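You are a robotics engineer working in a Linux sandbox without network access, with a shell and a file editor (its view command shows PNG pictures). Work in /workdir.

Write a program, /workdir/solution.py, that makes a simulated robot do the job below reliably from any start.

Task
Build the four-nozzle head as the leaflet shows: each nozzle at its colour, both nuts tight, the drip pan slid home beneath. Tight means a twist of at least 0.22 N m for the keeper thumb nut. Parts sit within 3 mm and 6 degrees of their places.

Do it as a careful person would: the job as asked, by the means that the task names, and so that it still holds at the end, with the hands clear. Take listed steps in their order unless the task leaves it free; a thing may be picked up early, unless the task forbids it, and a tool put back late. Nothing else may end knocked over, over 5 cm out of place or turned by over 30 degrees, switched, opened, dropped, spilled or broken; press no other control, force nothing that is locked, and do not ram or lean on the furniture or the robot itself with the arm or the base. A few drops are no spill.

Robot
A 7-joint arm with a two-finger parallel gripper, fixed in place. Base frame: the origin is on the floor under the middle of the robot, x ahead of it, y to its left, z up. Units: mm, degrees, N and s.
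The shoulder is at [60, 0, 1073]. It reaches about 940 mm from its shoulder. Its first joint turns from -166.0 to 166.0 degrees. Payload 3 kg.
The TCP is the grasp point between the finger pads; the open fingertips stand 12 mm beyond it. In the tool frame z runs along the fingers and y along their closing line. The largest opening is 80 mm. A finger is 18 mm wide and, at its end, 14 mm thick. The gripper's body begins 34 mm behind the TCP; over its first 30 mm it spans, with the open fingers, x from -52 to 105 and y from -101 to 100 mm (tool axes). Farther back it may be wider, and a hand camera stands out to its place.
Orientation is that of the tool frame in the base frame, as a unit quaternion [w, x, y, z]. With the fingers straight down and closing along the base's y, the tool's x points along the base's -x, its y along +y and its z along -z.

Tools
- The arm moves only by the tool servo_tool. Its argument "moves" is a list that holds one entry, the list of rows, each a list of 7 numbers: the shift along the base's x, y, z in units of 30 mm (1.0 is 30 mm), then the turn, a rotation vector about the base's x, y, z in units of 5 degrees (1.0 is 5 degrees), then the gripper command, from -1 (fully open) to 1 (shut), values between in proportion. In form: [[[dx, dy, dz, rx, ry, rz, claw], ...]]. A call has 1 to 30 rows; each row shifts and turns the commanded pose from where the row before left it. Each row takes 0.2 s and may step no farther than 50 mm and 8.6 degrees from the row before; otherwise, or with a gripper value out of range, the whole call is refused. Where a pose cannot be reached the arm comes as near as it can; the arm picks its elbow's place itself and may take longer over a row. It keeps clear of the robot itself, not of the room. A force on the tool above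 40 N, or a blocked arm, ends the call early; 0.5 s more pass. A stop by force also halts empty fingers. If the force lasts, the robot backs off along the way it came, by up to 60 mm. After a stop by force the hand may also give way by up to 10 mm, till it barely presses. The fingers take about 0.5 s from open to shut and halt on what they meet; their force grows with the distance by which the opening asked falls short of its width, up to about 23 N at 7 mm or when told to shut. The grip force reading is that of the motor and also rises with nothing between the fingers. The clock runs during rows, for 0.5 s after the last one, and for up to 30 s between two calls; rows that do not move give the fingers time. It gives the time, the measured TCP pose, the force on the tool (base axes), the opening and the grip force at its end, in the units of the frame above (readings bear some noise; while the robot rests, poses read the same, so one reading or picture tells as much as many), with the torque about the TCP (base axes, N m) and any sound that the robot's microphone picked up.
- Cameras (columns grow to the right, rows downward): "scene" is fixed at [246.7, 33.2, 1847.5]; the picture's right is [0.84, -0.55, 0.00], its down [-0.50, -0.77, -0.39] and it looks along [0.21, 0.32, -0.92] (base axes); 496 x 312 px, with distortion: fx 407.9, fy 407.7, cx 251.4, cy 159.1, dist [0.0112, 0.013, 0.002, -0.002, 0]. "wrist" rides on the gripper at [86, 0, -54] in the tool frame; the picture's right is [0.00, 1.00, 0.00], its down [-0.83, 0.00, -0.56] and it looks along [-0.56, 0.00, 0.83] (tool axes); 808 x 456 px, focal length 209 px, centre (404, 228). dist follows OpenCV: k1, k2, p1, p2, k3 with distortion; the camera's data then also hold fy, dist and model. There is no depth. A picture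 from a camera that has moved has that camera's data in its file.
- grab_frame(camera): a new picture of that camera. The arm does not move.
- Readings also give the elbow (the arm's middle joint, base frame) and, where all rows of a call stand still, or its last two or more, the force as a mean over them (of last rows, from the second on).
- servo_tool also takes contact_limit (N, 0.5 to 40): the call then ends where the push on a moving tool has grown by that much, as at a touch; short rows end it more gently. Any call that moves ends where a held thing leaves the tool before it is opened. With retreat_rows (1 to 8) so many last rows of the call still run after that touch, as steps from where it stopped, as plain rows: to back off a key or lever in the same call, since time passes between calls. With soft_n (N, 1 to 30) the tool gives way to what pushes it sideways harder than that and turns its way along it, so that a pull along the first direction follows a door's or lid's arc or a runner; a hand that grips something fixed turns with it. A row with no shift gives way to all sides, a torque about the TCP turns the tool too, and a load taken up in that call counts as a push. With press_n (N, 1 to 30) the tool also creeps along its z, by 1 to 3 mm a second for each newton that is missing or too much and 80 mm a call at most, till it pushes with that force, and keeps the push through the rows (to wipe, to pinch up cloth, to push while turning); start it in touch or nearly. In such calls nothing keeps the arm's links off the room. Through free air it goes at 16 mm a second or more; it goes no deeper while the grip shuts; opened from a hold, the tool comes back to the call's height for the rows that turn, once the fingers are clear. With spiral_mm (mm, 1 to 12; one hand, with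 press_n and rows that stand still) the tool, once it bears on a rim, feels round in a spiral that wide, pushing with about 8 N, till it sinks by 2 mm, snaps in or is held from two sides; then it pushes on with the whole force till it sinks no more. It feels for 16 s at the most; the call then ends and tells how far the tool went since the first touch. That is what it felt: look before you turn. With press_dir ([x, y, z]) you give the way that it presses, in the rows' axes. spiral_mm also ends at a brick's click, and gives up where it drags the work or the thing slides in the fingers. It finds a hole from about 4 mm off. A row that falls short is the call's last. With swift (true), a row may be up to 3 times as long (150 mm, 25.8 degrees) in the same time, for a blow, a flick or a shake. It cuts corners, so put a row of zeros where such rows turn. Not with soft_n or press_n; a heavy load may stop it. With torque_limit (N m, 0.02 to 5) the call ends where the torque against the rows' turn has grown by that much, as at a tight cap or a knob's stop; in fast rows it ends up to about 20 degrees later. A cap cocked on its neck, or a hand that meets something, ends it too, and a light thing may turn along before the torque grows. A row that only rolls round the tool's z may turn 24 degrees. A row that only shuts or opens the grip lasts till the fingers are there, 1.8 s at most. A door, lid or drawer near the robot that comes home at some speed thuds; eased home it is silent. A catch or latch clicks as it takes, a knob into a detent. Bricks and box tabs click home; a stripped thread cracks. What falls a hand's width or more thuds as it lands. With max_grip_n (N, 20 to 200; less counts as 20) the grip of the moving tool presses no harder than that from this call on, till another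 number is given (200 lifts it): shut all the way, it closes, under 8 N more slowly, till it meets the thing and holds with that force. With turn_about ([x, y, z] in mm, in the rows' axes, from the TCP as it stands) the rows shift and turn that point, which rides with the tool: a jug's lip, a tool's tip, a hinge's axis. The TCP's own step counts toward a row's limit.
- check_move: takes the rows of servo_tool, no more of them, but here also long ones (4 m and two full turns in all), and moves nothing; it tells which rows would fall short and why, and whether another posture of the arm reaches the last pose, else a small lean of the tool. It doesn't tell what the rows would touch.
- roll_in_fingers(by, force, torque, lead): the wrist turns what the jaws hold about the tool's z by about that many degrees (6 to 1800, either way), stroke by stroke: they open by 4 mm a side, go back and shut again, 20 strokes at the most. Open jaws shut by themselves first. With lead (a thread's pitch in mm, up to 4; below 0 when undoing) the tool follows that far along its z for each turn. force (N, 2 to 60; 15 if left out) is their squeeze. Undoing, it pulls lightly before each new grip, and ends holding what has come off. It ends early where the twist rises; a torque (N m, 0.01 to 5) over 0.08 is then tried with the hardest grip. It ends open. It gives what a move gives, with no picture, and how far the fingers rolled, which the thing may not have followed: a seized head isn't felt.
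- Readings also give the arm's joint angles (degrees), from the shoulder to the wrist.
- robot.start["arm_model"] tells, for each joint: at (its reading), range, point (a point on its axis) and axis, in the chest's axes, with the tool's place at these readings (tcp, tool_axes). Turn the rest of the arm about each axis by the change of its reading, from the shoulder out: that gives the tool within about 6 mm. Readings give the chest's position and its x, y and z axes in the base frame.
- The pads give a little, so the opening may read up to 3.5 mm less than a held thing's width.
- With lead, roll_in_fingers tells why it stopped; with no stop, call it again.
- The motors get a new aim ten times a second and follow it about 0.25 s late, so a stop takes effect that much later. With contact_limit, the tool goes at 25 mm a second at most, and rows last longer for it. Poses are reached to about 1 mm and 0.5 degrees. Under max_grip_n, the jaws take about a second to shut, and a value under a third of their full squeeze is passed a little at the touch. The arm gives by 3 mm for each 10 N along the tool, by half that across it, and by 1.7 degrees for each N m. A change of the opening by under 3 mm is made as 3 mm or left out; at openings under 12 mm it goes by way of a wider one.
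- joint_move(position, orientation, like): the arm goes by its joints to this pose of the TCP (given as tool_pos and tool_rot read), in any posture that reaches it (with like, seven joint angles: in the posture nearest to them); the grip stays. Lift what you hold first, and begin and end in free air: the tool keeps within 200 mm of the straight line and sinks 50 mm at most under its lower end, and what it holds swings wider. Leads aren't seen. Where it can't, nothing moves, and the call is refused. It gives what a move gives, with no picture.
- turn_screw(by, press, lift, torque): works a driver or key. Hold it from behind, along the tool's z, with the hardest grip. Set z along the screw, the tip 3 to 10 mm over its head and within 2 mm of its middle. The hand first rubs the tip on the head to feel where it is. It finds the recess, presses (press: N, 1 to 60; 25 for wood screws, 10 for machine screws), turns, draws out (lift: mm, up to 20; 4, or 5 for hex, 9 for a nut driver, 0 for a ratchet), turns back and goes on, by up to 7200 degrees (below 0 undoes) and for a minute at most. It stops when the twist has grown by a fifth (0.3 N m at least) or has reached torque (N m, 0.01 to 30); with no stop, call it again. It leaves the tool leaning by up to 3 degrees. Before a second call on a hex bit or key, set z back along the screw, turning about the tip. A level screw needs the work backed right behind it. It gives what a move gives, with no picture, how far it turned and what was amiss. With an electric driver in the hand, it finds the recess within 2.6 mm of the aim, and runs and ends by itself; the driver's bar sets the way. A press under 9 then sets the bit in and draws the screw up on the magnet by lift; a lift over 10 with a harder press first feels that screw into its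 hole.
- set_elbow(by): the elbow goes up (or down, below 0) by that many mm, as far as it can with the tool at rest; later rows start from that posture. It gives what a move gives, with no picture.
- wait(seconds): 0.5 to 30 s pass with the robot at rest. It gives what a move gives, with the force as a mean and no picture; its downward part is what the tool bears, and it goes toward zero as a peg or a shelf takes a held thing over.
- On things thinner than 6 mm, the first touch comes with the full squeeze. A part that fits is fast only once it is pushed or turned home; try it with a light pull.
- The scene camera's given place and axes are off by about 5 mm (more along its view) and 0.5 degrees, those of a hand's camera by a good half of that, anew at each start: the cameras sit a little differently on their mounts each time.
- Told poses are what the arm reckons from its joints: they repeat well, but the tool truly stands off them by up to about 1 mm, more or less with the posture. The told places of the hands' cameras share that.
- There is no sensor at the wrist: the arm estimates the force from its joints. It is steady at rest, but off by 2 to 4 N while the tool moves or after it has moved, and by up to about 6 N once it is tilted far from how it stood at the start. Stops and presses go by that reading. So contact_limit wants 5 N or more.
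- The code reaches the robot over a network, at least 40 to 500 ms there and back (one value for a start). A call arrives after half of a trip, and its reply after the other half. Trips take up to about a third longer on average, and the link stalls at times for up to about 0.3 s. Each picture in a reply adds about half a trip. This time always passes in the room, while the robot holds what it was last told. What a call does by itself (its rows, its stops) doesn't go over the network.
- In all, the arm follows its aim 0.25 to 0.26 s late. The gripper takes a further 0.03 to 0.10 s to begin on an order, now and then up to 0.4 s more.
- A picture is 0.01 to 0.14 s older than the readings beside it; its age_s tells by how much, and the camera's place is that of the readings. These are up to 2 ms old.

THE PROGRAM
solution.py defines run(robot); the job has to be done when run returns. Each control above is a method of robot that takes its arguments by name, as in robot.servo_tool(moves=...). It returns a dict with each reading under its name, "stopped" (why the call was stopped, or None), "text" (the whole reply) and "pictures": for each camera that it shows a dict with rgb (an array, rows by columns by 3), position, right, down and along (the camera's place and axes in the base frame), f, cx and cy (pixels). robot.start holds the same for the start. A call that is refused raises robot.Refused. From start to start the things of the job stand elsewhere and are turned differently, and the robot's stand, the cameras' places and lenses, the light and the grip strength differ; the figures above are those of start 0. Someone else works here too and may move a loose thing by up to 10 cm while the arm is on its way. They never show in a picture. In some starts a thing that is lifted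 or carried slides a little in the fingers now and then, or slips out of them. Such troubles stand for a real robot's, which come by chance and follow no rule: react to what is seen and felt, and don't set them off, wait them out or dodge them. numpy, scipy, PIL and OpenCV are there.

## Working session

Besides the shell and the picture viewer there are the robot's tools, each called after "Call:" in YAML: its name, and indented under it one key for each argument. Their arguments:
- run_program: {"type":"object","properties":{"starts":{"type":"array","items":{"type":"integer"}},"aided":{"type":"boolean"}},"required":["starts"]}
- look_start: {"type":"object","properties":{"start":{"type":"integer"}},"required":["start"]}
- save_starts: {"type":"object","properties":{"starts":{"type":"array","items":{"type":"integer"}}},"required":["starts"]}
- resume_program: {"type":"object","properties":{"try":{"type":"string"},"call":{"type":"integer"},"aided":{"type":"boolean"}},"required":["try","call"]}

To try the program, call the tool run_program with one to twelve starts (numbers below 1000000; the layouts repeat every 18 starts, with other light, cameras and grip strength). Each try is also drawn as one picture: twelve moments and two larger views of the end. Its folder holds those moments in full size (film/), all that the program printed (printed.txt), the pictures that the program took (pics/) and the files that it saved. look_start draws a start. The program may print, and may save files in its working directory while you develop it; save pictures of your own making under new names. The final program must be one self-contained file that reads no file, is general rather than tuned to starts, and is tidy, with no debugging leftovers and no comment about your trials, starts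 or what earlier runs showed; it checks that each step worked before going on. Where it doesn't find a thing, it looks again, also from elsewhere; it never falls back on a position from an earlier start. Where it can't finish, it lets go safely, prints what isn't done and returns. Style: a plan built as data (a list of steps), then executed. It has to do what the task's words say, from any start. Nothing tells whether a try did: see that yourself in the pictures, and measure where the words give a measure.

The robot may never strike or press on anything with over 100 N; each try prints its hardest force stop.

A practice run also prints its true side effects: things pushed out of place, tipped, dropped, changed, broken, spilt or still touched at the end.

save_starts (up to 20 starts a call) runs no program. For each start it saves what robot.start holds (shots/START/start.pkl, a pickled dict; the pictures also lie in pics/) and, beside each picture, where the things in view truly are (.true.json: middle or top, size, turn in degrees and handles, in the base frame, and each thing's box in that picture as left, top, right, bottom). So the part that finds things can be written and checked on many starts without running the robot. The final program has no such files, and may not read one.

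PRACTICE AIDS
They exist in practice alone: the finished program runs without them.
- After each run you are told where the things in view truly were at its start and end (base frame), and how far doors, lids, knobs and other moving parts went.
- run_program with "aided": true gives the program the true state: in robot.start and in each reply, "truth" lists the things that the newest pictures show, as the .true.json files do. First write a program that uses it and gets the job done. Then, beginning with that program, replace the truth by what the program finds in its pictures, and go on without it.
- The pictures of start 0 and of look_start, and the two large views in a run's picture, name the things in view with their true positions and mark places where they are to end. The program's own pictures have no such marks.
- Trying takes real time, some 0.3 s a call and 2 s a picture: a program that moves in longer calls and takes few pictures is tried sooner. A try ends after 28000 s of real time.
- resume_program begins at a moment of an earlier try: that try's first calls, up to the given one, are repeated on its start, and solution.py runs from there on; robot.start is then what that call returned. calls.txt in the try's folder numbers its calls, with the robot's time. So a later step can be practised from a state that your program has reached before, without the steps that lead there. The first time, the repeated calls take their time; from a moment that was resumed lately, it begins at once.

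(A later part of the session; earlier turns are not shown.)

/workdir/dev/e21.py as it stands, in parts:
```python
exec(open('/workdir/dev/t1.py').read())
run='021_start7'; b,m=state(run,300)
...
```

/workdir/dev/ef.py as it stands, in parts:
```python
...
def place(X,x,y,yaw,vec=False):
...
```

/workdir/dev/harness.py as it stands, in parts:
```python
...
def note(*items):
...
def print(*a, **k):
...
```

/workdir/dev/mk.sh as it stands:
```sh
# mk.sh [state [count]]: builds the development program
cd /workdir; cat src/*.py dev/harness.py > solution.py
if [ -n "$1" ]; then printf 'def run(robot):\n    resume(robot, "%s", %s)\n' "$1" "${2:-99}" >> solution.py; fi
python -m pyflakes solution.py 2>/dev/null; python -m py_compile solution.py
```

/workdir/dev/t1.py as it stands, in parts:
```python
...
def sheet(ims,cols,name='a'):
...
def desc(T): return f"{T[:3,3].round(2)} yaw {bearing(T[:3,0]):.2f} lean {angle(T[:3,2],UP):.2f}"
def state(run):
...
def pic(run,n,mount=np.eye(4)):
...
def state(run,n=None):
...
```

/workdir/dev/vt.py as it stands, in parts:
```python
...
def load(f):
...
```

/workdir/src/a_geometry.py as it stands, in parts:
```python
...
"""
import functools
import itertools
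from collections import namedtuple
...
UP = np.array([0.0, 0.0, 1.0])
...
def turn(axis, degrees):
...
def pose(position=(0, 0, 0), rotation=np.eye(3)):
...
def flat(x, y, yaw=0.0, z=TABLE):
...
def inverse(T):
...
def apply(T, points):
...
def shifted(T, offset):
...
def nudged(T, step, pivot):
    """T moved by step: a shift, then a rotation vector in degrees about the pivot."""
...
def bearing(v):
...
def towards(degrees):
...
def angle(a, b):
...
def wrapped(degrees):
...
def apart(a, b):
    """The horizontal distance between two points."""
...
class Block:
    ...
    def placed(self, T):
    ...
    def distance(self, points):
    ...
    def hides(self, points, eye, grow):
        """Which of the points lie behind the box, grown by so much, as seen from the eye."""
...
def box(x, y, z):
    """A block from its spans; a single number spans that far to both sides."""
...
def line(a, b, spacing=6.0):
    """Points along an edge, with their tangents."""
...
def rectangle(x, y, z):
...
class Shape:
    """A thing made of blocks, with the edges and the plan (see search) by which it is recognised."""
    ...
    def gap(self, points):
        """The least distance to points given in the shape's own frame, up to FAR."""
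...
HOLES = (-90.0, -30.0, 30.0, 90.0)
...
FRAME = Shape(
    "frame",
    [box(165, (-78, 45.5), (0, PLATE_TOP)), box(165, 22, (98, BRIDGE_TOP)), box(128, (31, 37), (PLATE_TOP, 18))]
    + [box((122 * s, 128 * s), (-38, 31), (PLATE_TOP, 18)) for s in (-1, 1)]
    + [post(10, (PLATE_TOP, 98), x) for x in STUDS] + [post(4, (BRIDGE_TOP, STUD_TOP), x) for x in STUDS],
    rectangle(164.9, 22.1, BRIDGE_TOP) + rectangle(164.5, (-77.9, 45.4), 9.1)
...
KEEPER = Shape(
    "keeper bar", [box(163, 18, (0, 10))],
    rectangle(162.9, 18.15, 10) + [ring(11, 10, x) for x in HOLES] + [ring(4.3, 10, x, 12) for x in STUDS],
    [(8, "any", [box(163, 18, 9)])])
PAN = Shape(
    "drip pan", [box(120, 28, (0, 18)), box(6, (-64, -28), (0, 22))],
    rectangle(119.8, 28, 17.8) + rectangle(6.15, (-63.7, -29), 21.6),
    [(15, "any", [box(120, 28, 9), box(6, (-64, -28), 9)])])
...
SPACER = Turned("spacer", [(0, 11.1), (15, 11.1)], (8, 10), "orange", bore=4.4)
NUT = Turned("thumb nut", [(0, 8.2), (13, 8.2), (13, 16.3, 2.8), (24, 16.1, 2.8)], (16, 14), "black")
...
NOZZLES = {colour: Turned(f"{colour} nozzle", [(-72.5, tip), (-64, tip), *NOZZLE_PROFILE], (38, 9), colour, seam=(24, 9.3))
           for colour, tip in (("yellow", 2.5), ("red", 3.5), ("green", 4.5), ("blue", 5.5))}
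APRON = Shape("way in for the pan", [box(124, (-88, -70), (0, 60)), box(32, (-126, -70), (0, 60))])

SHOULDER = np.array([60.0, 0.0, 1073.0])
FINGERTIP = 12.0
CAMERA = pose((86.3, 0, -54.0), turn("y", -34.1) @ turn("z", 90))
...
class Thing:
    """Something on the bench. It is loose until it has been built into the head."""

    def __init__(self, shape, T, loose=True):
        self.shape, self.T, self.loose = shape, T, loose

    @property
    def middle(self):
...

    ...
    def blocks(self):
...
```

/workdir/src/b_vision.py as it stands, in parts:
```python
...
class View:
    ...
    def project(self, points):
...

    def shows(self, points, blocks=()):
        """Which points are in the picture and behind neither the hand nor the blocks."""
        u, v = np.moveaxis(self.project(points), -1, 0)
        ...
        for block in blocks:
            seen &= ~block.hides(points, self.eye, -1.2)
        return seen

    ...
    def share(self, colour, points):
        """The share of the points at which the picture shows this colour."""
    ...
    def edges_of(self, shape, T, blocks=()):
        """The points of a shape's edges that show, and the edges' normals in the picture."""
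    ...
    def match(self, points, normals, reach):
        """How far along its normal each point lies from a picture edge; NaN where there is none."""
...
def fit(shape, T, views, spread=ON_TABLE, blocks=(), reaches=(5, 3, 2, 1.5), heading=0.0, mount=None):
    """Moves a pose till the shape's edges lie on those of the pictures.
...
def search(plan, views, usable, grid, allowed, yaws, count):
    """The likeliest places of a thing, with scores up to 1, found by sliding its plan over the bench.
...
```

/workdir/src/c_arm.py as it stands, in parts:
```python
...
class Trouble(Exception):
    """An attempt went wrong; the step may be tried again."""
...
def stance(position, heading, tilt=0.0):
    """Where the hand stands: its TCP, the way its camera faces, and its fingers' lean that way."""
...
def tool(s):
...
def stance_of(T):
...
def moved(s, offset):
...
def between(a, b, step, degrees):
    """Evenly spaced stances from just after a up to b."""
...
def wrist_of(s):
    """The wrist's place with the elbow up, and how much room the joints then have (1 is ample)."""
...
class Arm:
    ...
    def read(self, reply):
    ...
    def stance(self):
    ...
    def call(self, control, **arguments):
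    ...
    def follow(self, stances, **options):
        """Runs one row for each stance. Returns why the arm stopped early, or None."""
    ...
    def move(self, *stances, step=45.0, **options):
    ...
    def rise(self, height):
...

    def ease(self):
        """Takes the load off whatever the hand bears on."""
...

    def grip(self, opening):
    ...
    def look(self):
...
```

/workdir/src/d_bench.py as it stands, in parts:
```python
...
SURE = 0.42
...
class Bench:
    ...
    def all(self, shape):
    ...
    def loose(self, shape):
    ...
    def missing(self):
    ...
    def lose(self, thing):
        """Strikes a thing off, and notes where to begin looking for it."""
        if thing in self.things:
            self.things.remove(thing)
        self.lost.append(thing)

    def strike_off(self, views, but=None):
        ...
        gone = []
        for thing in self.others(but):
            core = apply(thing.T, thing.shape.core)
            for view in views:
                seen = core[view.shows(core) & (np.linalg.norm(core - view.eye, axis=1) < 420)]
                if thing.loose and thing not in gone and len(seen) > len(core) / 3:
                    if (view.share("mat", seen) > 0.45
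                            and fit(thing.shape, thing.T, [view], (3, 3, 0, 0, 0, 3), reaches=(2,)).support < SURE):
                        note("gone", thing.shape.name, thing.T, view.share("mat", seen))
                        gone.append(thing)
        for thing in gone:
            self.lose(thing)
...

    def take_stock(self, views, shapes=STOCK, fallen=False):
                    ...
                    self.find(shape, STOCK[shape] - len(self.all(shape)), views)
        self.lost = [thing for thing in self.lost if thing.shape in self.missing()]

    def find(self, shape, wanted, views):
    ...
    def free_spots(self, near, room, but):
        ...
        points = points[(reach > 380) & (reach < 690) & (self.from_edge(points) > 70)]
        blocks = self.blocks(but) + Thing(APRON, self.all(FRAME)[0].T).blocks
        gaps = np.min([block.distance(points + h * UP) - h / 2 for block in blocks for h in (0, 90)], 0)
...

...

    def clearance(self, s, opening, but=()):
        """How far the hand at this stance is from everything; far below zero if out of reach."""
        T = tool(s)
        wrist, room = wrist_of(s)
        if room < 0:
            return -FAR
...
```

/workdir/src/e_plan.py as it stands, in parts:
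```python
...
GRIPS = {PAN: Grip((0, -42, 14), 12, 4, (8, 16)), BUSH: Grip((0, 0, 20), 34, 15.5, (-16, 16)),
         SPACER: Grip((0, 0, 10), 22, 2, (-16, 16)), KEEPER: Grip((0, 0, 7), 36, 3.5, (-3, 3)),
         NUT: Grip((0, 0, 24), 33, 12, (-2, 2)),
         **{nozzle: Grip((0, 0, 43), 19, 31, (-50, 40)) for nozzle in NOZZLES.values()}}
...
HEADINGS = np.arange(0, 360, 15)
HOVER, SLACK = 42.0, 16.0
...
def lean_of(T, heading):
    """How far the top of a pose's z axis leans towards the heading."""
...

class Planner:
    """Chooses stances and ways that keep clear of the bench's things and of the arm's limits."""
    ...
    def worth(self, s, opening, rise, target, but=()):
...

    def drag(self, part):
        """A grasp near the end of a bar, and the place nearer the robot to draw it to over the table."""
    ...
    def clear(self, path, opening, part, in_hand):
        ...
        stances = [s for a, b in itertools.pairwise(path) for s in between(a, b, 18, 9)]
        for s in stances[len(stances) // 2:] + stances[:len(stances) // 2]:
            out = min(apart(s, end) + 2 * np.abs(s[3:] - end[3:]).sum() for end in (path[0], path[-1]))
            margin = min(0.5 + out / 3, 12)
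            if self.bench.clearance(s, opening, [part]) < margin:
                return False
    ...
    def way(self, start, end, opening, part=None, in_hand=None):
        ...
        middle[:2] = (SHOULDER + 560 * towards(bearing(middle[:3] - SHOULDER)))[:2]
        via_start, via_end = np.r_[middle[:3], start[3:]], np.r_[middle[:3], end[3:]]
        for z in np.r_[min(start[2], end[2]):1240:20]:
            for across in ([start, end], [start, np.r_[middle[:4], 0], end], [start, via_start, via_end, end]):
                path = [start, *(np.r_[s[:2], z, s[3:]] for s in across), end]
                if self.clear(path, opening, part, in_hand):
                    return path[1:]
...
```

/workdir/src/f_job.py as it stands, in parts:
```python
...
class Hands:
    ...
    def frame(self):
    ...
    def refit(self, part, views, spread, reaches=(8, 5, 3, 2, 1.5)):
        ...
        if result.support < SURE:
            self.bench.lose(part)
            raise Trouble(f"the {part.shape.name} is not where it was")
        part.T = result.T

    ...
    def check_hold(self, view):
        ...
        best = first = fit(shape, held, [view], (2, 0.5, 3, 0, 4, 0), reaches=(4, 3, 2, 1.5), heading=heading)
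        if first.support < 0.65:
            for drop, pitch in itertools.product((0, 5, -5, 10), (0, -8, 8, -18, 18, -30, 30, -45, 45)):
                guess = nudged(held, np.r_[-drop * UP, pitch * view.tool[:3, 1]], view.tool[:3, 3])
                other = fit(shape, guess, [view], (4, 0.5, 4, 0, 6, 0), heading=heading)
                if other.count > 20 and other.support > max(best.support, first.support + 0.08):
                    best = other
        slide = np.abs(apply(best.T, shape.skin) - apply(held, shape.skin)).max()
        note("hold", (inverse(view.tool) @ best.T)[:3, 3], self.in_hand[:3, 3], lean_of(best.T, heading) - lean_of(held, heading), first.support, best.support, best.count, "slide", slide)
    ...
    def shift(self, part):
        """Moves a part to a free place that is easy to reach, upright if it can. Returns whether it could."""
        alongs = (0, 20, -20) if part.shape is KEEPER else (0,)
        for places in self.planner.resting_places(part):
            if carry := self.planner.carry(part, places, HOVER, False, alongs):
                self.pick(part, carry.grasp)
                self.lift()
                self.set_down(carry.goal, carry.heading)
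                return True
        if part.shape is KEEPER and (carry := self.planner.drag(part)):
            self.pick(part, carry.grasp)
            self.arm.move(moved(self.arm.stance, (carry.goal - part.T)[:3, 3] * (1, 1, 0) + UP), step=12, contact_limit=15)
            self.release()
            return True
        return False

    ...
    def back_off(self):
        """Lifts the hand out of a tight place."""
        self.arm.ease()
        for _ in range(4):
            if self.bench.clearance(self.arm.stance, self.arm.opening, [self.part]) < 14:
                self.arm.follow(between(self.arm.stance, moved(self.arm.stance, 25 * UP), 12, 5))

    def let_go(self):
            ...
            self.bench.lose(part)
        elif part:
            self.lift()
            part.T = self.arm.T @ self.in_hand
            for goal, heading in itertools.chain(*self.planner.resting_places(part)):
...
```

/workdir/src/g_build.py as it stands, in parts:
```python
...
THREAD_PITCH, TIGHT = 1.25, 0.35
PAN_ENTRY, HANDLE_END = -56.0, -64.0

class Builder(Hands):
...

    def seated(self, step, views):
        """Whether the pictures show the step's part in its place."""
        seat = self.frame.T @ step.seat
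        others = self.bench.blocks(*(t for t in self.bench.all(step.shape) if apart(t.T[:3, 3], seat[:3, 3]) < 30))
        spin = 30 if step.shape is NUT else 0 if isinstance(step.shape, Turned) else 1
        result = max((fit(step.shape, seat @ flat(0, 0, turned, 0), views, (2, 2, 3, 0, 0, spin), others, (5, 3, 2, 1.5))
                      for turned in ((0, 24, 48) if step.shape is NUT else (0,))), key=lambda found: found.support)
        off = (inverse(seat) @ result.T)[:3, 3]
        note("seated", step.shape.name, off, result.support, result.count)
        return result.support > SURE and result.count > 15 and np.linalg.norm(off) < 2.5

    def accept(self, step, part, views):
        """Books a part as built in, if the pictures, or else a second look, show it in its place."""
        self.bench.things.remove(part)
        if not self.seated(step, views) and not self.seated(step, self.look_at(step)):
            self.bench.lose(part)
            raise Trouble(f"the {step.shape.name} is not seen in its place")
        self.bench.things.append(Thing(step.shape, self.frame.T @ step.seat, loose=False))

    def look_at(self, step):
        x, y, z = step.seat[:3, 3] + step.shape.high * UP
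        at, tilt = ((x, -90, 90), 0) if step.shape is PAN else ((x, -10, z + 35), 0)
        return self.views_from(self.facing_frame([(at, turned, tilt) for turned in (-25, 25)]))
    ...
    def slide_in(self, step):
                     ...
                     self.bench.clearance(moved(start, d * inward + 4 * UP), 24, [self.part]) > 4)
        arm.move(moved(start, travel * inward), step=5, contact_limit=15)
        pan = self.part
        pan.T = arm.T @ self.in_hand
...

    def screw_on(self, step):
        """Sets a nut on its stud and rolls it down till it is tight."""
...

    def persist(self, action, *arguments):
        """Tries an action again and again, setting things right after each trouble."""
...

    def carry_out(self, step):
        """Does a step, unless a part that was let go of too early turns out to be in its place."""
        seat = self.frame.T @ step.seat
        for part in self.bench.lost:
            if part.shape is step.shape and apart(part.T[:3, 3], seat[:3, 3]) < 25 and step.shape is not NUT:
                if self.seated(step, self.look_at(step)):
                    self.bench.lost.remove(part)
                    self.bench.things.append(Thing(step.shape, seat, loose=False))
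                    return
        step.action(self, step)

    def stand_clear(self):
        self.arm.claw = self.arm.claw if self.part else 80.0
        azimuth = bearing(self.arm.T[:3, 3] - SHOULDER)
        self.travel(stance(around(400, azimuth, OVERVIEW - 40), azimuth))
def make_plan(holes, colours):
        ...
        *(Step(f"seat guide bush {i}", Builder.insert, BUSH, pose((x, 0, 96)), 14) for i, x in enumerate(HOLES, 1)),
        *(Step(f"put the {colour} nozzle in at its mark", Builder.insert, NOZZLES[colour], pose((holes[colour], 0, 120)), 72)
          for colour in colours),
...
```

View /workdir/tmp/a.png

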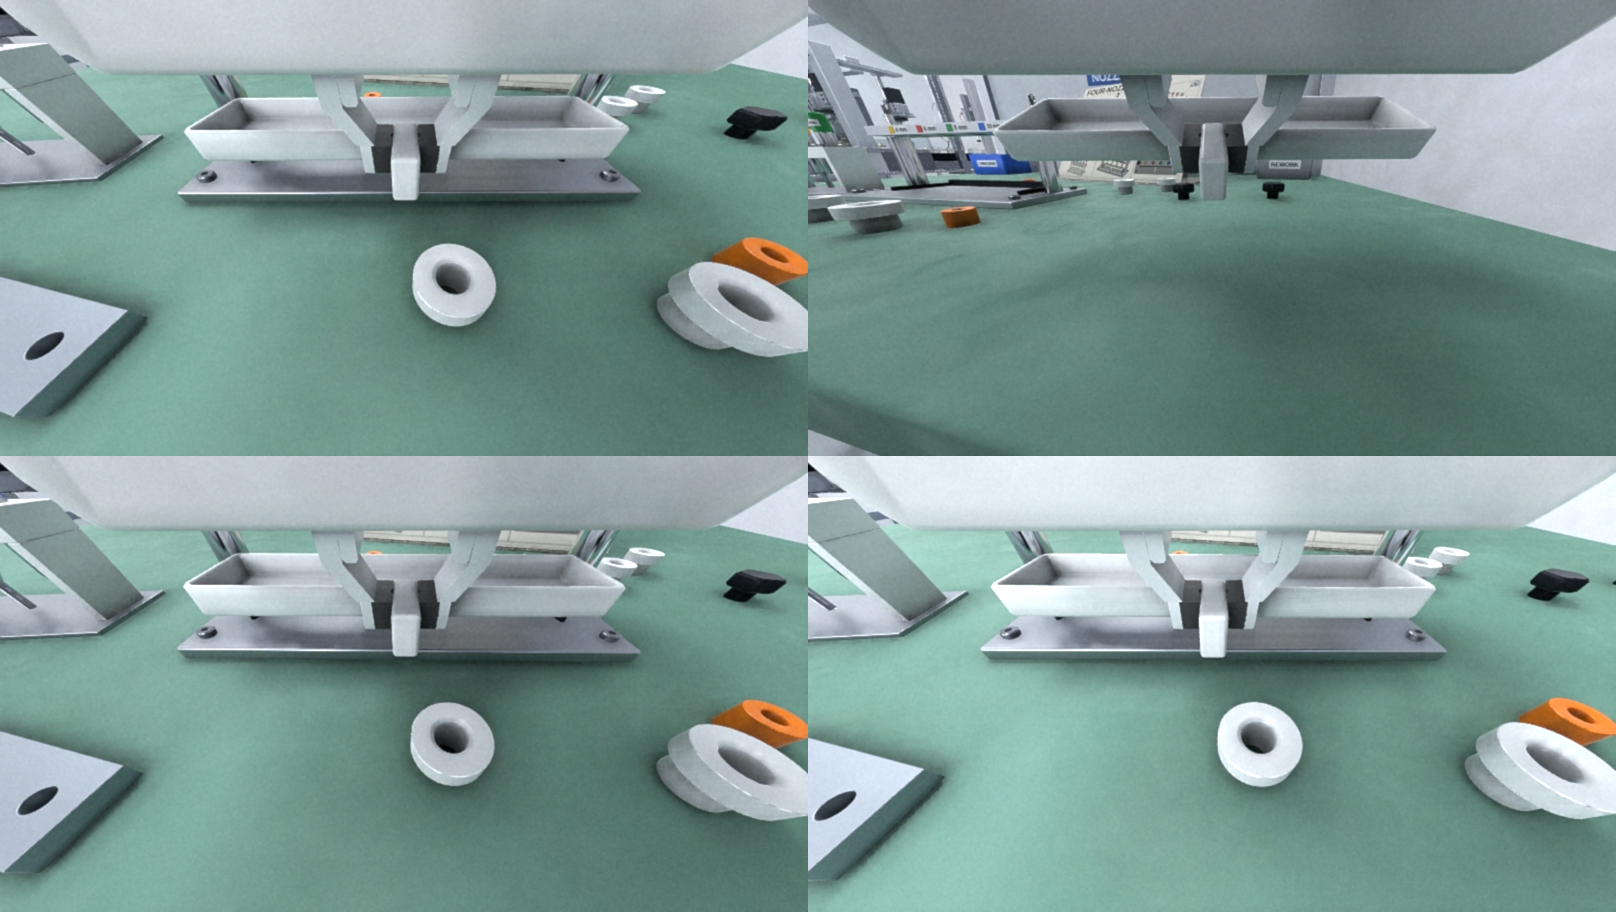

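```bash
cd /workdir; cat > dev/e22.py <<'E'
exec(open('/workdir/dev/t1.py').read())
P2=Shape("drip pan", PAN.blocks, rectangle(119.8, 28, 17.8) + rectangle(6.15, (-63.7, -29), 21.6)+rectangle(119.8,28,0.3)+rectangle(6.15,(-63.7,-29),0.3)
  +[line((x,y,0),(x,y,h),4) for x,y,h in ((119.8,-28,18),(-119.8,-28,18),(119.8,28,18),(-119.8,28,18),(6.15,-63.7,21.6),(-6.15,-63.7,21.6))])
ims=[]
for run,n,ih in (('021_start4',30,(-39.31,0,22.53)),('021_start4',33,(-39.31,0,22.53))):
    b,m=state(run,20); v=pic(run,n,m)
    T=v.tool@pose(ih,turn('y',-8).T@turn('y',180)@turn('z',-90))
    T=v.tool@inverse(tool(stance(np.array([0,0,0.]),90,8)))@pose((0,0,0)); T[:3,3]=apply(v.tool,ih)
    h=stance_of(v.tool)[3]
    for S in (PAN,P2):
        r=fit(S,T,[v],(2,.5,3,0,4,0),reaches=(4,3,2,1.5),heading=h); print(n,r.support,r.count,(inverse(v.tool)@r.T)[:3,3],desc(r.T), apply(r.T,(0,-18,11)))
    im=cv2.resize(np.clip(v.image[:,:,::-1]*1.1,0,255).astype(np.uint8),None,fx=3,fy=3,interpolation=cv2.INTER_CUBIC)
    X,nn=v.edges_of(P2,r.T); e=v.match(X,nn,1.5)
    for (u,w),x in zip((v.project(X)+.5)*3-.5,e): cv2.circle(im,(int(round(u)),int(round(w))),2,(0,200,0) if abs(x)<0.7 else (0,0,255),-1)
    ims.append(im[::-1,::-1][220:660,480:1960])
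sheet(ims,1)
E
python dev/e22.py
```

```text
30 0.5125 80 [-39.78  -0.06  22.78] [455.34  50.46 775.75] yaw -90.05 lean 0.64 [437.45  50.43 786.93]
30 0.5757575757575758 132 [-41.07   0.47  23.39] [456.7   50.99 775.32] yaw -90.05 lean 0.50 [438.78  50.96 786.46]
33 0.573170731707317 82 [-39.69  -0.01  23.25] [ 383.42 -375.29  811.6 ] yaw -79.27 lean 27.93 [ 362.73 -379.21  812.88]
33 0.5895522388059702 134 [-40.82   0.39  23.78] [ 384.55 -374.67  811.88] yaw -79.27 lean 28.12 [ 363.86 -378.6   813.1 ]
```

View /workdir/tmp/a.png

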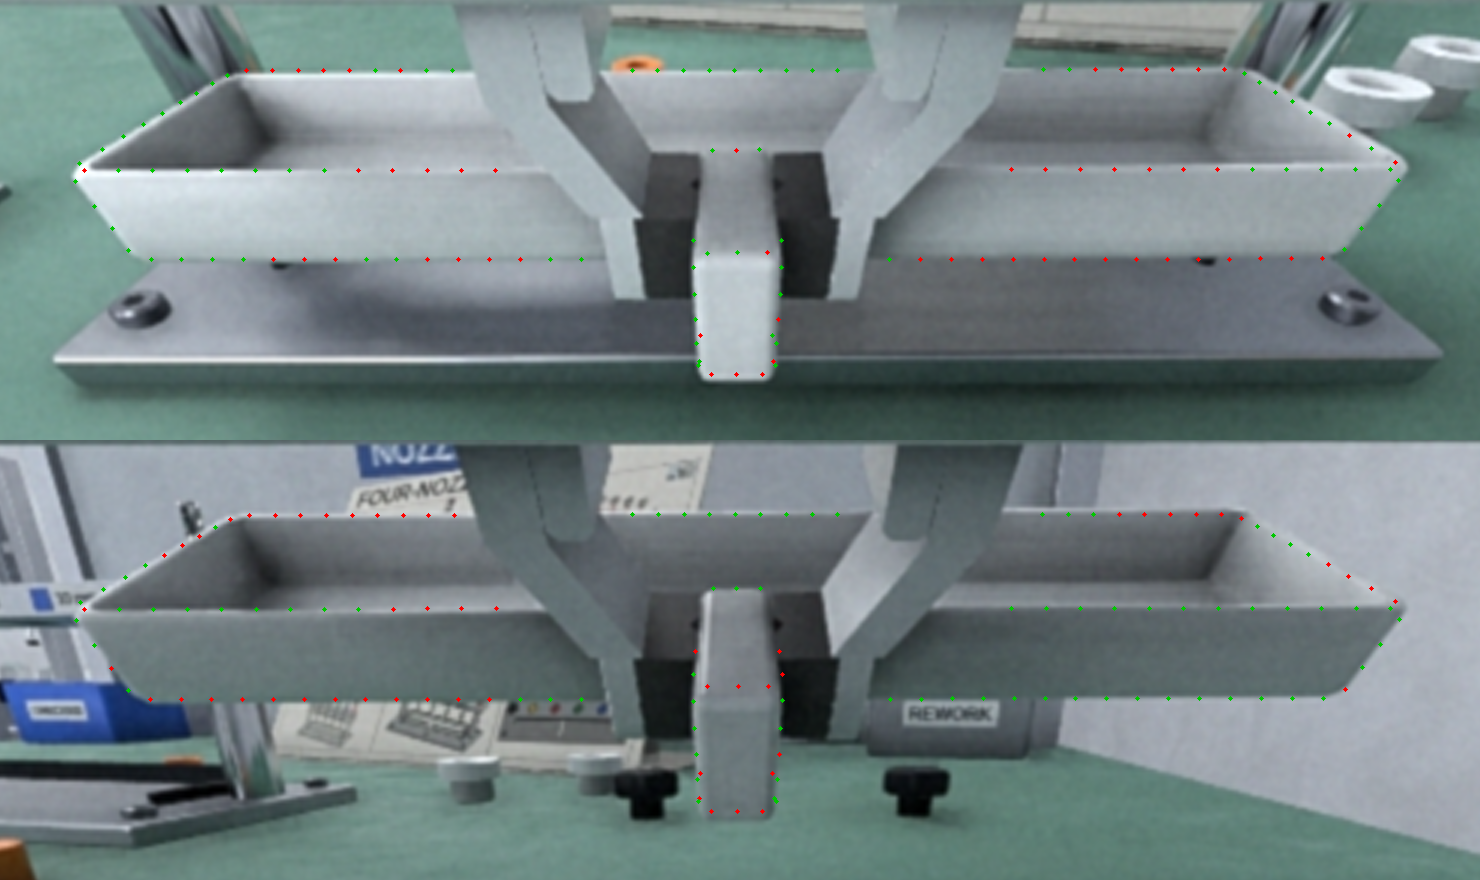

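```bash
cd /workdir; cat > dev/e23.py <<'E'
exec(open('/workdir/dev/t1.py').read())
import re
def mk(a,b,c):
    return Shape("drip pan", PAN.blocks, rectangle(119.8, 28, 17.8) + rectangle(6.15, (-63.7, -29), 21.6)+rectangle(a,b,c)
  +[line((x,y,1),(x,y,h),4) for x,y,h in ((119.7,-27.7,17),(-119.7,-27.7,17),(119.7,27.7,17),(-119.7,27.7,17),(6,-63.7,21),(-6,-63.7,21))])
cases=[]
for d in sorted(glob.glob('runs/02[01]_*')):
    run=d[5:]; L=open(d+'/log.txt').read().split('STEP seat guide bush 1')[0].split('\n')
    for i,l in enumerate(L):
        if l.startswith('hold') and 'picture' in L[i-1]:
            n=int(re.search(r'#(\d+)',L[i-1])[1]); g=[x for x in L[:i] if x.startswith('gripped')][-1]
            if float(g.split()[1])>13: continue
            cases.append((run,n))
cases=[c for c in cases if c[0]!='020_start15']
for S,name in ((PAN,'old'),(mk(119.5,27.5,0.6),'a'),(mk(119.5,27.3,1.2),'b')):
    out=[]
    for run,n in cases:
        b,m=state(run,20); v=pic(run,n,m); t=[t for t in v.truth if 'pan' in t['name']][0]
        if t['tilt']>3: continue
        T=flat(0,0,t['yaw'],0); 
        if (T[:3,1]@towards(stance_of(v.tool)[3]))<0: T=flat(0,0,t['yaw']+180,0)
        h=stance_of(v.tool)[3]; T=flat(0,0,h-90,0)
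        T[:3,3]=np.array(t['centre'])-apply(T,(0,-18,11))
        r=fit(S,T,[v],(2,.5,3,0,4,0),reaches=(4,3,2,1.5),heading=h)
        fs=[]
        for drop,pitch in itertools.product((0,5,-5,10),(-18,18,-30,30,-45,45)):
            g=nudged(T,np.r_[-drop*UP,pitch*v.tool[:3,1]],v.tool[:3,3]); o=fit(S,g,[v],(4,.5,4,0,6,0),heading=h)
            if o.count>20 and angle(o.T[:3,2],UP)>6: fs.append(o.support)
        out.append([*(inverse(T)@r.T)[:3,3],lean_of(r.T,h),r.support,max(fs)])
    out=np.array(out); print(name,len(out),out.mean(0),out.std(0),out[:,4].min(),(out[:,4]-out[:,5]).min())
E
python dev/e23.py
```

```text
old 20 [0.01 0.45 0.2  0.22 0.61 0.65] [0.11 0.74 0.75 0.64 0.19 0.12] 0.08823529411764706 -0.44089108910891095
a 20 [-0.06  0.81  0.05  0.15  0.58  0.51] [0.2  0.8  0.81 0.58 0.19 0.11] 0.05806451612903226 -0.2925848345203184
b 20 [-0.02  0.57 -0.   -0.16  0.56  0.57] [0.24 1.01 0.78 0.49 0.17 0.12] 0.05806451612903226 -0.2924580152671756
```

```bash
cd /workdir; sed -i 's/out=np.array(out); print.*/out=np.array(out); out=out[out[:,4]>0.25]; print(name,len(out),out.mean(0),out.std(0)); print(out[:,4],out[:,5],sep="\\n")/; s/((PAN,.old.),(mk(119.5,27.5,0.6),.a.),(mk(119.5,27.3,1.2),.b.))/((PAN,"old"),(mk(119.5,27.5,0.6),"a"),(mk(119.5,27.8,0.6),"b"),(mk(119.5,27.3,0.3),"c"))/' dev/e23.py; python dev/e23.py
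```

```text
old 18 [0.01 0.39 0.17 0.32 0.67 0.67] [0.12 0.75 0.78 0.42 0.08 0.09]
[0.69 0.75 0.59 0.65 0.57 0.63 0.56 0.78 0.8  0.63 0.76 0.81 0.65 0.63 0.71 0.62 0.76 0.52]
[0.63 0.56 0.77 0.76 0.73 0.72 0.58 0.72 0.75 0.66 0.68 0.79 0.65 0.67 0.68 0.43 0.73 0.61]
a 18 [-0.06  0.85  0.02  0.21  0.64  0.53] [0.21 0.83 0.85 0.47 0.07 0.08]
[0.61 0.59 0.6  0.76 0.6  0.72 0.59 0.73 0.7  0.67 0.73 0.73 0.59 0.55 0.64 0.56 0.63 0.51]
[0.71 0.58 0.43 0.54 0.45 0.48 0.52 0.5  0.57 0.5  0.62 0.55 0.69 0.46 0.55 0.4  0.53 0.52]
b 18 [-0.07  1.01 -0.01  0.25  0.64  0.53] [0.2  0.76 0.84 0.47 0.08 0.08]
[0.62 0.58 0.64 0.74 0.59 0.69 0.57 0.71 0.69 0.67 0.78 0.76 0.63 0.54 0.61 0.48 0.65 0.51]
[0.69 0.58 0.45 0.54 0.48 0.47 0.51 0.51 0.57 0.5  0.62 0.54 0.69 0.46 0.54 0.4  0.47 0.53]
c 18 [-0.08  1.02 -0.01  0.27  0.62  0.54] [0.2  0.73 0.86 0.44 0.08 0.07]
[0.62 0.56 0.66 0.61 0.59 0.7  0.57 0.7  0.69 0.55 0.78 0.76 0.64 0.54 0.6  0.45 0.67 0.56]
[0.69 0.54 0.44 0.52 0.5  0.46 0.54 0.51 0.56 0.49 0.62 0.56 0.71 0.47 0.56 0.5  0.51 0.53]
```

```bash
cd /workdir; cat > dev/e24.py <<'E'
exec(open('/workdir/dev/t1.py').read())
import re,sys
# true in-hand pose at each hold picture, against the one at the grasp
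for d in sorted(glob.glob(sys.argv[1])):
    run=d[5:]; L=open(d+'/log.txt').read().split('\n'); g=None
    for i,l in enumerate(L):
        if l.startswith('refit'): name=' '.join(l.split('[')[0].split()[1:])
        if l.startswith('gripped'):
            g=int(re.search(r'#(\d+)',[x for x in L[:i] if 'picture' in x][-1])[1])
        if l.startswith('hold') and g:
            n=int(re.search(r'#(\d+)',[x for x in L[:i] if 'picture' in x][-1])[1])
            res=[]
            for k in (g,n):
                c,p,o,tr=pickle.load(open(f'{d}/v{k:03d}.pkl','rb'))
                axes=np.array([p['right'],p['down'],p['along']]).T; tl=pose(p['position'],axes)@inverse(CAMERA)
                key=name.split()[0] if 'nozzle' in name else name.split()[-1]
                ts=[t for t in tr if key in t['name'] and ('nut' in name)==('nut' in t['name'])]
                if not ts: res=None; break
                t=min(ts,key=lambda t:np.linalg.norm(t['centre']-tl[:3,3]))
                res.append((apply(inverse(tl),t['centre']),t.get('tilt'),round(stance_of(tl)[4]),t.get('yaw')))
            if res and (np.linalg.norm(res[0][0]-res[1][0])>2.5 or float(l.split()[-1])>2.5): print(run,name,g,n,(res[1][0]-res[0][0]).round(1),'tilt',res[0][1:3],res[1][1:3],'measured',l.split()[-1])
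E
python dev/e24.py 'runs/02[01]_*'
```

```text
020_start0 blue nozzle 198 202 [-0.1  0.9 -0.1] tilt (0, 15) (0, 15) measured 2.64
020_start0 red nozzle 312 316 [-0.8  2.6 -0.3] tilt (0, 28) (2, 28) measured 2.37
020_start0 spacer 328 332 [0.7 3.3 0.3] tilt (0, 0) (0, 0) measured 1.12
020_start0 spacer 328 339 [ 0.   3.8 -3.3] tilt (0, 0) (35, 0) measured 10.57
020_start0 spacer 328 342 [ 0.8  4.2 -3. ] tilt (0, 0) (35, 0) measured 2.17
020_start0 spacer 328 345 [ 0.7  4.8 -3. ] tilt (0, 0) (35, 0) measured 0.26
020_start0 spacer 328 348 [ 0.9  4.6 -3.5] tilt (0, 0) (35, 0) measured 2.11
020_start0 spacer 328 351 [ 1.   4.8 -3.3] tilt (0, 0) (35, 0) measured 3.12
020_start0 spacer 328 354 [ 0.5  4.  -3.6] tilt (0, 0) (35, 0) measured 0.57
020_start0 spacer 328 357 [ 0.2  5.1 -3. ] tilt (0, 0) (35, 0) measured 0.39
020_start0 spacer 328 360 [-0.1  4.4 -3.7] tilt (0, 0) (35, 0) measured 0.48
020_start0 spacer 328 363 [ 0.1  4.4 -3. ] tilt (0, 0) (35, 0) measured 2.20
020_start2 keeper bar 246 251 [-1.1 -0.4  2.7] tilt (0, -15) (3, -15) measured 10.53
020_start6 thumb nut 327 331 [-0.3 -0.3  0.4] tilt (0, 28) (0, 28) measured 3.02
020_start7 blue nozzle 157 161 [-0.4 -0.   0.1] tilt (0, 0) (0, 0) measured 2.86
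021_start4 drip pan 26 30 [ 0.3  1.2 -0.5] tilt (0, 8) (0, 8) measured 43.66
021_start4 drip pan 26 33 [-0.7  1.   0.4] tilt (0, 8) (29, 37) measured 44.31
021_start4 drip pan 51 55 [-0.5  0.7 -0.3] tilt (0, 8) (0, 9) measured 43.78
021_start4 drip pan 51 58 [-0.2  0.6 -0.1] tilt (0, 8) (30, 38) measured 45.49
021_start4 keeper bar 283 287 [-0.2 -0.3 -0.3] tilt (0, 0) (0, 0) measured 2.95
021_start5 drip pan 26 30 [0.1 1.7 0.1] tilt (0, 8) (0, 8) measured 43.40
021_start5 drip pan 26 33 [0.1 0.9 0.9] tilt (0, 8) (29, 37) measured 43.73
021_start5 thumb nut 269 273 [-0.5  0.1  6.8] tilt (0, 0) (0, 1) measured 7.46
021_start5 thumb nut 269 275 [0.3 0.1 6.4] tilt (0, 0) (1, -1) measured 0.29
021_start7 thumb nut 276 280 [-0.2 -0.1  4.5] tilt (0, 0) (0, 0) measured 5.68
021_start7 thumb nut 276 282 [-0.1 -0.2  4.7] tilt (0, 0) (3, 3) measured 0.77
021_start7 thumb nut 376 384 [ 1.8 -0.8 -2.2] tilt (0, 0) (0, 0) measured 1.19
```

```bash
cd /workdir; python - <<'E'
import re
def sub(f,a,b):
    s=open(f).read(); assert s.count(a)==1,(f,a,s.count(a)); open(f,'w').write(s.replace(a,b))
A,B,C,D,E,F,G=[f'src/{n}.py' for n in 'a_geometry b_vision c_arm d_bench e_plan f_job g_build'.split()]
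sub(A,'''    rectangle(119.8, 28, 17.8) + rectangle(6.15, (-63.7, -29), 21.6),''',
'''    rectangle(119.8, 28, 17.8) + rectangle(119.5, 27.5, 0.6) + rectangle(6.15, (-63.7, -29), 21.6)
    + [line((x, y, 1), (x, y, 17), 4) for x in (-119.7, 119.7) for y in (-27.7, 27.7)]
    + [line((x, -63.7, 1), (x, -63.7, 21), 4) for x in (-6, 6)],''')
sub(A,'''box(32, (-126, -70), (0, 60))])
''','''box(32, (-126, -70), (0, 60))])
SURROUNDS = box(165, 126, (0, 60))
''')
sub(A,'''    """Something on the bench. It is loose until it has been built into the head."""

    def __init__(self, shape, T, loose=True):
        self.shape, self.T, self.loose = shape, T, loose
''','''    """Something on the bench: loose until it is built in, confirmed once found again where it was."""

    def __init__(self, shape, T, loose=True):
        self.shape, self.T, self.loose, self.confirmed = shape, T, loose, False
''')
sub(A,'import functools\n','import copy\nimport functools\n')
sub(B,'''    def shows(self, points, blocks=()):
        """Which points are in the picture and behind neither the hand nor the blocks."""''','''    def shows(self, points, blocks=(), grow=-1.2):
        """Which points are in the picture and behind neither the hand nor the blocks, grown by so much."""''')
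sub(B,'seen &= ~block.hides(points, self.eye, -1.2)','seen &= ~block.hides(points, self.eye, grow)')
sub(D,'''        for thing in self.others(but):
            core = apply(thing.T, thing.shape.core)
            for view in views:
                seen = core[view.shows(core) & (np.linalg.norm(core - view.eye, axis=1) < 420)]
                if thing.loose and thing not in gone and len(seen) > len(core) / 3:
                    if (view.share("mat", seen) > 0.45
                            and fit(thing.shape, thing.T, [view], (3, 3, 0, 0, 0, 3), reaches=(2,)).support < SURE):
                        note("gone", thing.shape.name, thing.T, view.share("mat", seen))
                        gone.append(thing)
''','''        for thing, view in itertools.product(self.others(but), views):
            if thing.loose and not thing.confirmed and thing not in gone:
                core = apply(thing.T, thing.shape.core)
                seen = core[view.shows(core, self.blocks(thing), 3) & (np.linalg.norm(core - view.eye, axis=1) < 380)]
                if (len(seen) > len(core) / 3 and view.share("mat", seen) > 0.5
                        and fit(thing.shape, thing.T, [view], (3, 3, 0, 0, 0, 3), reaches=(2,)).support < SURE):
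                    note("gone", thing.shape.name, thing.T, view.share("mat", seen))
                    gone.append(thing)
''')
sub(D,'''        self.lost = [thing for thing in self.lost if thing.shape in self.missing()]
''','''        for old in self.lost:
            for thing in self.loose(old.shape):
                thing.confirmed |= apart(thing.middle, old.middle) < 5
        self.lost = [thing for thing in self.lost if thing.shape in self.missing()]
''')
sub(D,'''blocks = self.blocks(but) + Thing(APRON, self.all(FRAME)[0].T).blocks''','''blocks = self.blocks(but) + [SURROUNDS.placed(self.all(FRAME)[0].T)]''')
sub(D,'''    def clearance(self, s, opening, but=()):
        """How far the hand at this stance is from everything; far below zero if out of reach."""
        T = tool(s)
        wrist, room = wrist_of(s)
        if room < 0:''','''    def clearance(self, s, opening, but=(), least_room=0.0):
        """How far the hand at this stance is from everything; far below zero if out of reach."""
        T = tool(s)
        wrist, room = wrist_of(s)
        if room < least_room:''')
sub(E,'''class Planner:''','''def raised(s, z, swerve):
    """The stance at this height over another, drawn inward as far as the arm's reach asks."""
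    inward = towards(bearing(SHOULDER - s[:3]) + swerve)
    options = [moved(np.r_[s[:2], z, s[3:]], pull * inward) for pull in range(0, 200, 20)]
    return next((option for option in options if wrist_of(option)[1] > 0), options[0])


class Planner:''')
sub(E,'''        for s in stances[len(stances) // 2:] + stances[:len(stances) // 2]:''','''        least_room = min(0.0, wrist_of(path[0])[1] - 0.1)
        for s in stances[len(stances) // 2:] + stances[:len(stances) // 2]:''')
sub(E,'if self.bench.clearance(s, opening, [part]) < margin:','if self.bench.clearance(s, opening, [part], least_room) < margin:')
sub(E,'''        via_start, via_end = np.r_[middle[:3], start[3:]], np.r_[middle[:3], end[3:]]
        for z in np.r_[min(start[2], end[2]):1240:20]:
            for across in ([start, end], [start, np.r_[middle[:4], 0], end], [start, via_start, via_end, end]):
                path = [start, *(np.r_[s[:2], z, s[3:]] for s in across), end]
''','''        detours = [], [np.r_[middle[:4], 0]], [np.r_[middle[:3], start[3:]], np.r_[middle[:3], end[3:]]]
        for swerve, z in itertools.product((0, 50, -50), np.r_[min(start[2], end[2]):1240:20]):
            for detour in detours:
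                path = [start, raised(start, z, swerve), *(np.r_[s[:2], z, s[3:]] for s in detour),
                        raised(end, z, swerve), end]
''')
sub(F,'''        if first.support < 0.65:
            for drop, pitch''','''        to_beat = first.support + 0.08
        if first.support < 0.65:
            for drop, pitch''')
sub(F,'''                if other.count > 20 and other.support > max(best.support, first.support + 0.08):
                    best = other
''','''                worth = other.support - max(0.0, angle(other.T[:3, 2], held[:3, 2]) - 4) / 120
                if other.count > 20 and worth > to_beat:
                    best, to_beat = other, worth
''')
sub(F,'''        """Lifts the hand out of a tight place."""
        self.arm.ease()
        for _ in range(4):
            if self.bench.clearance(self.arm.stance, self.arm.opening, [self.part]) < 14:
                self.arm.follow(between(self.arm.stance, moved(self.arm.stance, 25 * UP), 12, 5))
''','''        """Lifts the hand, and what it holds, out of a tight place."""
        arm, part = self.arm, self.part
        arm.ease()
        for _ in range(5):
            above = moved(arm.stance, 25 * UP)
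            gaps = [self.bench.clearance(arm.stance, arm.opening, [part], -np.inf)]
            if part:
                gaps.append(self.bench.gap(part.shape, arm.T @ self.in_hand, [part]))
            if min(gaps) > 12 or wrist_of(above)[1] < min(0.0, wrist_of(arm.stance)[1]):
                break
            arm.follow(between(arm.stance, above, 12, 5))
''')
sub(F,'''        elif part:
            self.lift()
''','''        elif part:
            self.back_off()
''')
sub(F,'''            self.arm.move(moved(self.arm.stance, (carry.goal - part.T)[:3, 3] * (1, 1, 0) + UP), step=12, contact_limit=15)
            self.release()
''','''            self.arm.move(moved(self.arm.stance, (carry.goal - part.T)[:3, 3] * (1, 1, 0) + UP), step=12, contact_limit=15)
            self.release()
            part.T = flat(*part.T[:2, 3], bearing(part.T[:3, 0]))
''')
# building
sub(G,'''    def seated(self, step, views):
        """Whether the pictures show the step's part in its place."""
        seat = self.frame.T @ step.seat
        others = self.bench.blocks(*(t for t in self.bench.all(step.shape) if apart(t.T[:3, 3], seat[:3, 3]) < 30))
        spin = 30 if step.shape is NUT else 0 if isinstance(step.shape, Turned) else 1
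        result = max((fit(step.shape, seat @ flat(0, 0, turned, 0), views, (2, 2, 3, 0, 0, spin), others, (5, 3, 2, 1.5))
                      for turned in ((0, 24, 48) if step.shape is NUT else (0,))), key=lambda found: found.support)
        off = (inverse(seat) @ result.T)[:3, 3]
        note("seated", step.shape.name, off, result.support, result.count)
        return result.support > SURE and result.count > 15 and np.linalg.norm(off) < 2.5
''','''    def over_seat(self, step, views, heights=(0,)):
        """The pose in which the pictures show the step's part on its seat or straight over it, or None."""
        seat = self.frame.T @ step.seat
        others = self.bench.blocks(*(t for t in self.bench.all(step.shape) if apart(t.T[:3, 3], seat[:3, 3]) < 30))
        spin = 30 if step.shape is NUT else 0 if isinstance(step.shape, Turned) else 1
        fits = [fit(step.shape, seat @ flat(0, 0, turned, z), views, (2, 2, 3, 0, 0, spin), others, (5, 3, 2, 1.5))
                for z in heights for turned in ((0, 24, 48) if step.shape is NUT else (0,))]
        best = max(fits, key=lambda found: found.support * (found.count > 15))
        note("seated", step.shape.name, (inverse(seat) @ best.T)[:3, 3], best.support, best.count)
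        return best.T if best.support > SURE and best.count > 15 and apart(best.T[:3, 3], seat[:3, 3]) < 2.5 else None

    def seated(self, step, T):
        return T is not None and np.linalg.norm((T - self.frame.T @ step.seat)[:3, 3]) < 2.5
''')
sub(G,'''        if not self.seated(step, views) and not self.seated(step, self.look_at(step)):''',
'''        if not (self.seated(step, self.over_seat(step, views))
                or self.seated(step, self.over_seat(step, self.look_at(step)))):''')
sub(G,'''((x, -10, z + 35), 0)''','''((x, -10, z + 45), 0)''')
sub(G,'''        arm.move(moved(start, travel * inward), step=5, contact_limit=15)
''','''        if arm.follow(between(start, moved(start, travel * inward), 5, 5), contact_limit=15):
            arm.move(start, step=8)
            raise Trouble("the drip pan catches on its way in")
''')
s=open(G).read()
i,j=s.index('    def screw_on('),s.index('    def persist(')
s=s[:i]+'''    def make_room(self, step):
        """Moves aside the parts that the fingers could not take any more with the nozzles in the frame."""
        self.restock()
        later = copy.copy(self.bench)
        standing = [Thing(nozzle, self.frame.T @ pose((x, 0, NOZZLE_SEAT))) for nozzle, x in zip(NOZZLES.values(), HOLES)]
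        for part in [thing for shape in (SPACER, KEEPER, NUT) for thing in self.bench.loose(shape)]:
            later.things = self.bench.things + standing
            if SURROUNDS.placed(self.frame.T).distance(part.middle) < 60 and not Planner(later).removal(part):
                self.shift(part)

    def start_nut(self, step):
        """Takes hold of the nut that is on the stud already, or else fetches one and sets it there."""
        stud = (self.frame.T @ step.seat)[:3, 3]
        for nut in self.bench.loose(NUT):
            if apart(nut.middle, stud) < 5:
                point = apply(nut.T, GRIPS[NUT].point)
                return self.pick(nut, max((stance(point, heading) for heading in HEADINGS),
                                          key=lambda s: self.planner.worth(s, GRIPS[NUT].width + SLACK, HOVER, point)))
        self.lower_in(step._replace(entry=2), *self.take_for(step, shifted(step.seat, 8 * UP)), slack=3.5)
        if np.linalg.norm(apply(self.in_hand, GRIPS[NUT].point)) > 4 or abs(self.arm.stance[4]) > 3.5:
            raise Trouble("the thumb nut has slid too far in the fingers")

    def screw_on(self, step):
        """Rolls a nut down its stud till it is tight."""
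        arm = self.arm
        self.start_nut(step)
        nut, self.part = self.part, None
        nut.T = self.frame.T @ step.seat
        self.bench.lose(nut)
        heading, wrist = arm.stance[3], arm.reply["joint angles"][6]
        for _ in range(5):
            if stopped := arm.call("roll_in_fingers", by=720, force=15, torque=TIGHT, lead=THREAD_PITCH):
                break
        arm.grip(max(arm.opening, GRIPS[NUT].width + 12))
        arm.rise(HOVER)
        arm.turn_back(heading, wrist)
        if "torque asked for" not in (stopped or ""):
            raise Trouble("the thumb nut is not tight yet")
        self.accept(step, nut, [arm.look()])

'''+s[j:]
i,j=s.index('    def carry_out('),s.index('    def stand_clear(')
s=s[:i]+'''    def carry_out(self, step):
        """Does a step. If its part was lost over its seat, that is the first place to look for it."""
        for part in list(self.bench.lost):
            if part.shape is step.shape and apart(part.T[:3, 3], (self.frame.T @ step.seat)[:3, 3]) < 25:
                T = self.over_seat(step, self.look_at(step), range(0, step.entry + 1, 4))
                if T is not None:
                    done = self.seated(step, T) and step.shape is not NUT
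                    self.bench.lost.remove(part)
                    self.bench.things.append(Thing(step.shape, T, loose=not done))
                    if done:
                        return
        step.action(self, step)

'''+s[j:]
open(G,'w').write(s)
sub(G,'''        self.bench.things.remove(part)
        if not (self.seated''','''        self.bench.lose(part)
        if not (self.seated''')
sub(G,'''            self.bench.lose(part)
            raise Trouble(f"the {step.shape.name} is not seen in its place")
''','''            raise Trouble(f"the {step.shape.name} is not seen in its place")
        self.bench.lost.remove(part)
''')
sub(D,'''        if thing in self.things:
            self.things.remove(thing)
        self.lost.append(thing)
''','''        self.things = self.others(thing)
        self.lost = [other for other in self.lost if other is not thing] + [thing]
''')
sub(G,'pose((holes[colour], 0, 120)), 72)','pose((holes[colour], 0, NOZZLE_SEAT)), 72)')
sub(G,'PAN_ENTRY, HANDLE_END = -56.0, -64.0','PAN_ENTRY, HANDLE_END, NOZZLE_SEAT = -56.0, -64.0, 120.0')
sub(G,'''        *(Step(f"put the {colour}''','''        Step("make room around the frame", Builder.make_room, None, None, None),
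        *(Step(f"put the {colour}''')
sub(C,'''    def ease(self):''','''    def turn_back(self, heading, wrist):
        """Turns the hand back to a heading, at which its last joint had this reading, the way it came."""
        s, near = self.stance, heading + wrist - self.reply["joint angles"][6]
        s[3] = near + wrapped(s[3] - near)
        self.follow(between(s, np.r_[s[:3], heading, 0], 45, 7.5))

    def ease(self):''')
sub(E,'''    def drag(self, part):''','''    def removal(self, part):
        """The grasp, and the place to set it down, by which a part is best moved; None if there is none."""
        alongs = (0, 20, -20) if part.shape is KEEPER else (0,)
        return next(filter(None, (self.carry(part, places, HOVER, False, alongs)
                                  for places in self.resting_places(part))), None)

    def drag(self, part):''')
sub(F,'''        alongs = (0, 20, -20) if part.shape is KEEPER else (0,)
        for places in self.planner.resting_places(part):
            if carry := self.planner.carry(part, places, HOVER, False, alongs):
                self.pick(part, carry.grasp)
                self.lift()
                self.set_down(carry.goal, carry.heading)
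                return True
''','''        if carry := self.planner.removal(part):
            self.pick(part, carry.grasp)
            self.lift()
            self.set_down(carry.goal, carry.heading)
            return True
''')
E
sh dev/mk.sh; grep -n "lag" src/c_arm.py
```

```text
123:            free, lag = self.force, self.aim[:3, 3] - self.T[:3, 3]
126:                note("advance", depth, (self.aim[:3, 3] - self.T[:3, 3]) @ way, lag @ way, (free - self.force) @ way)
```

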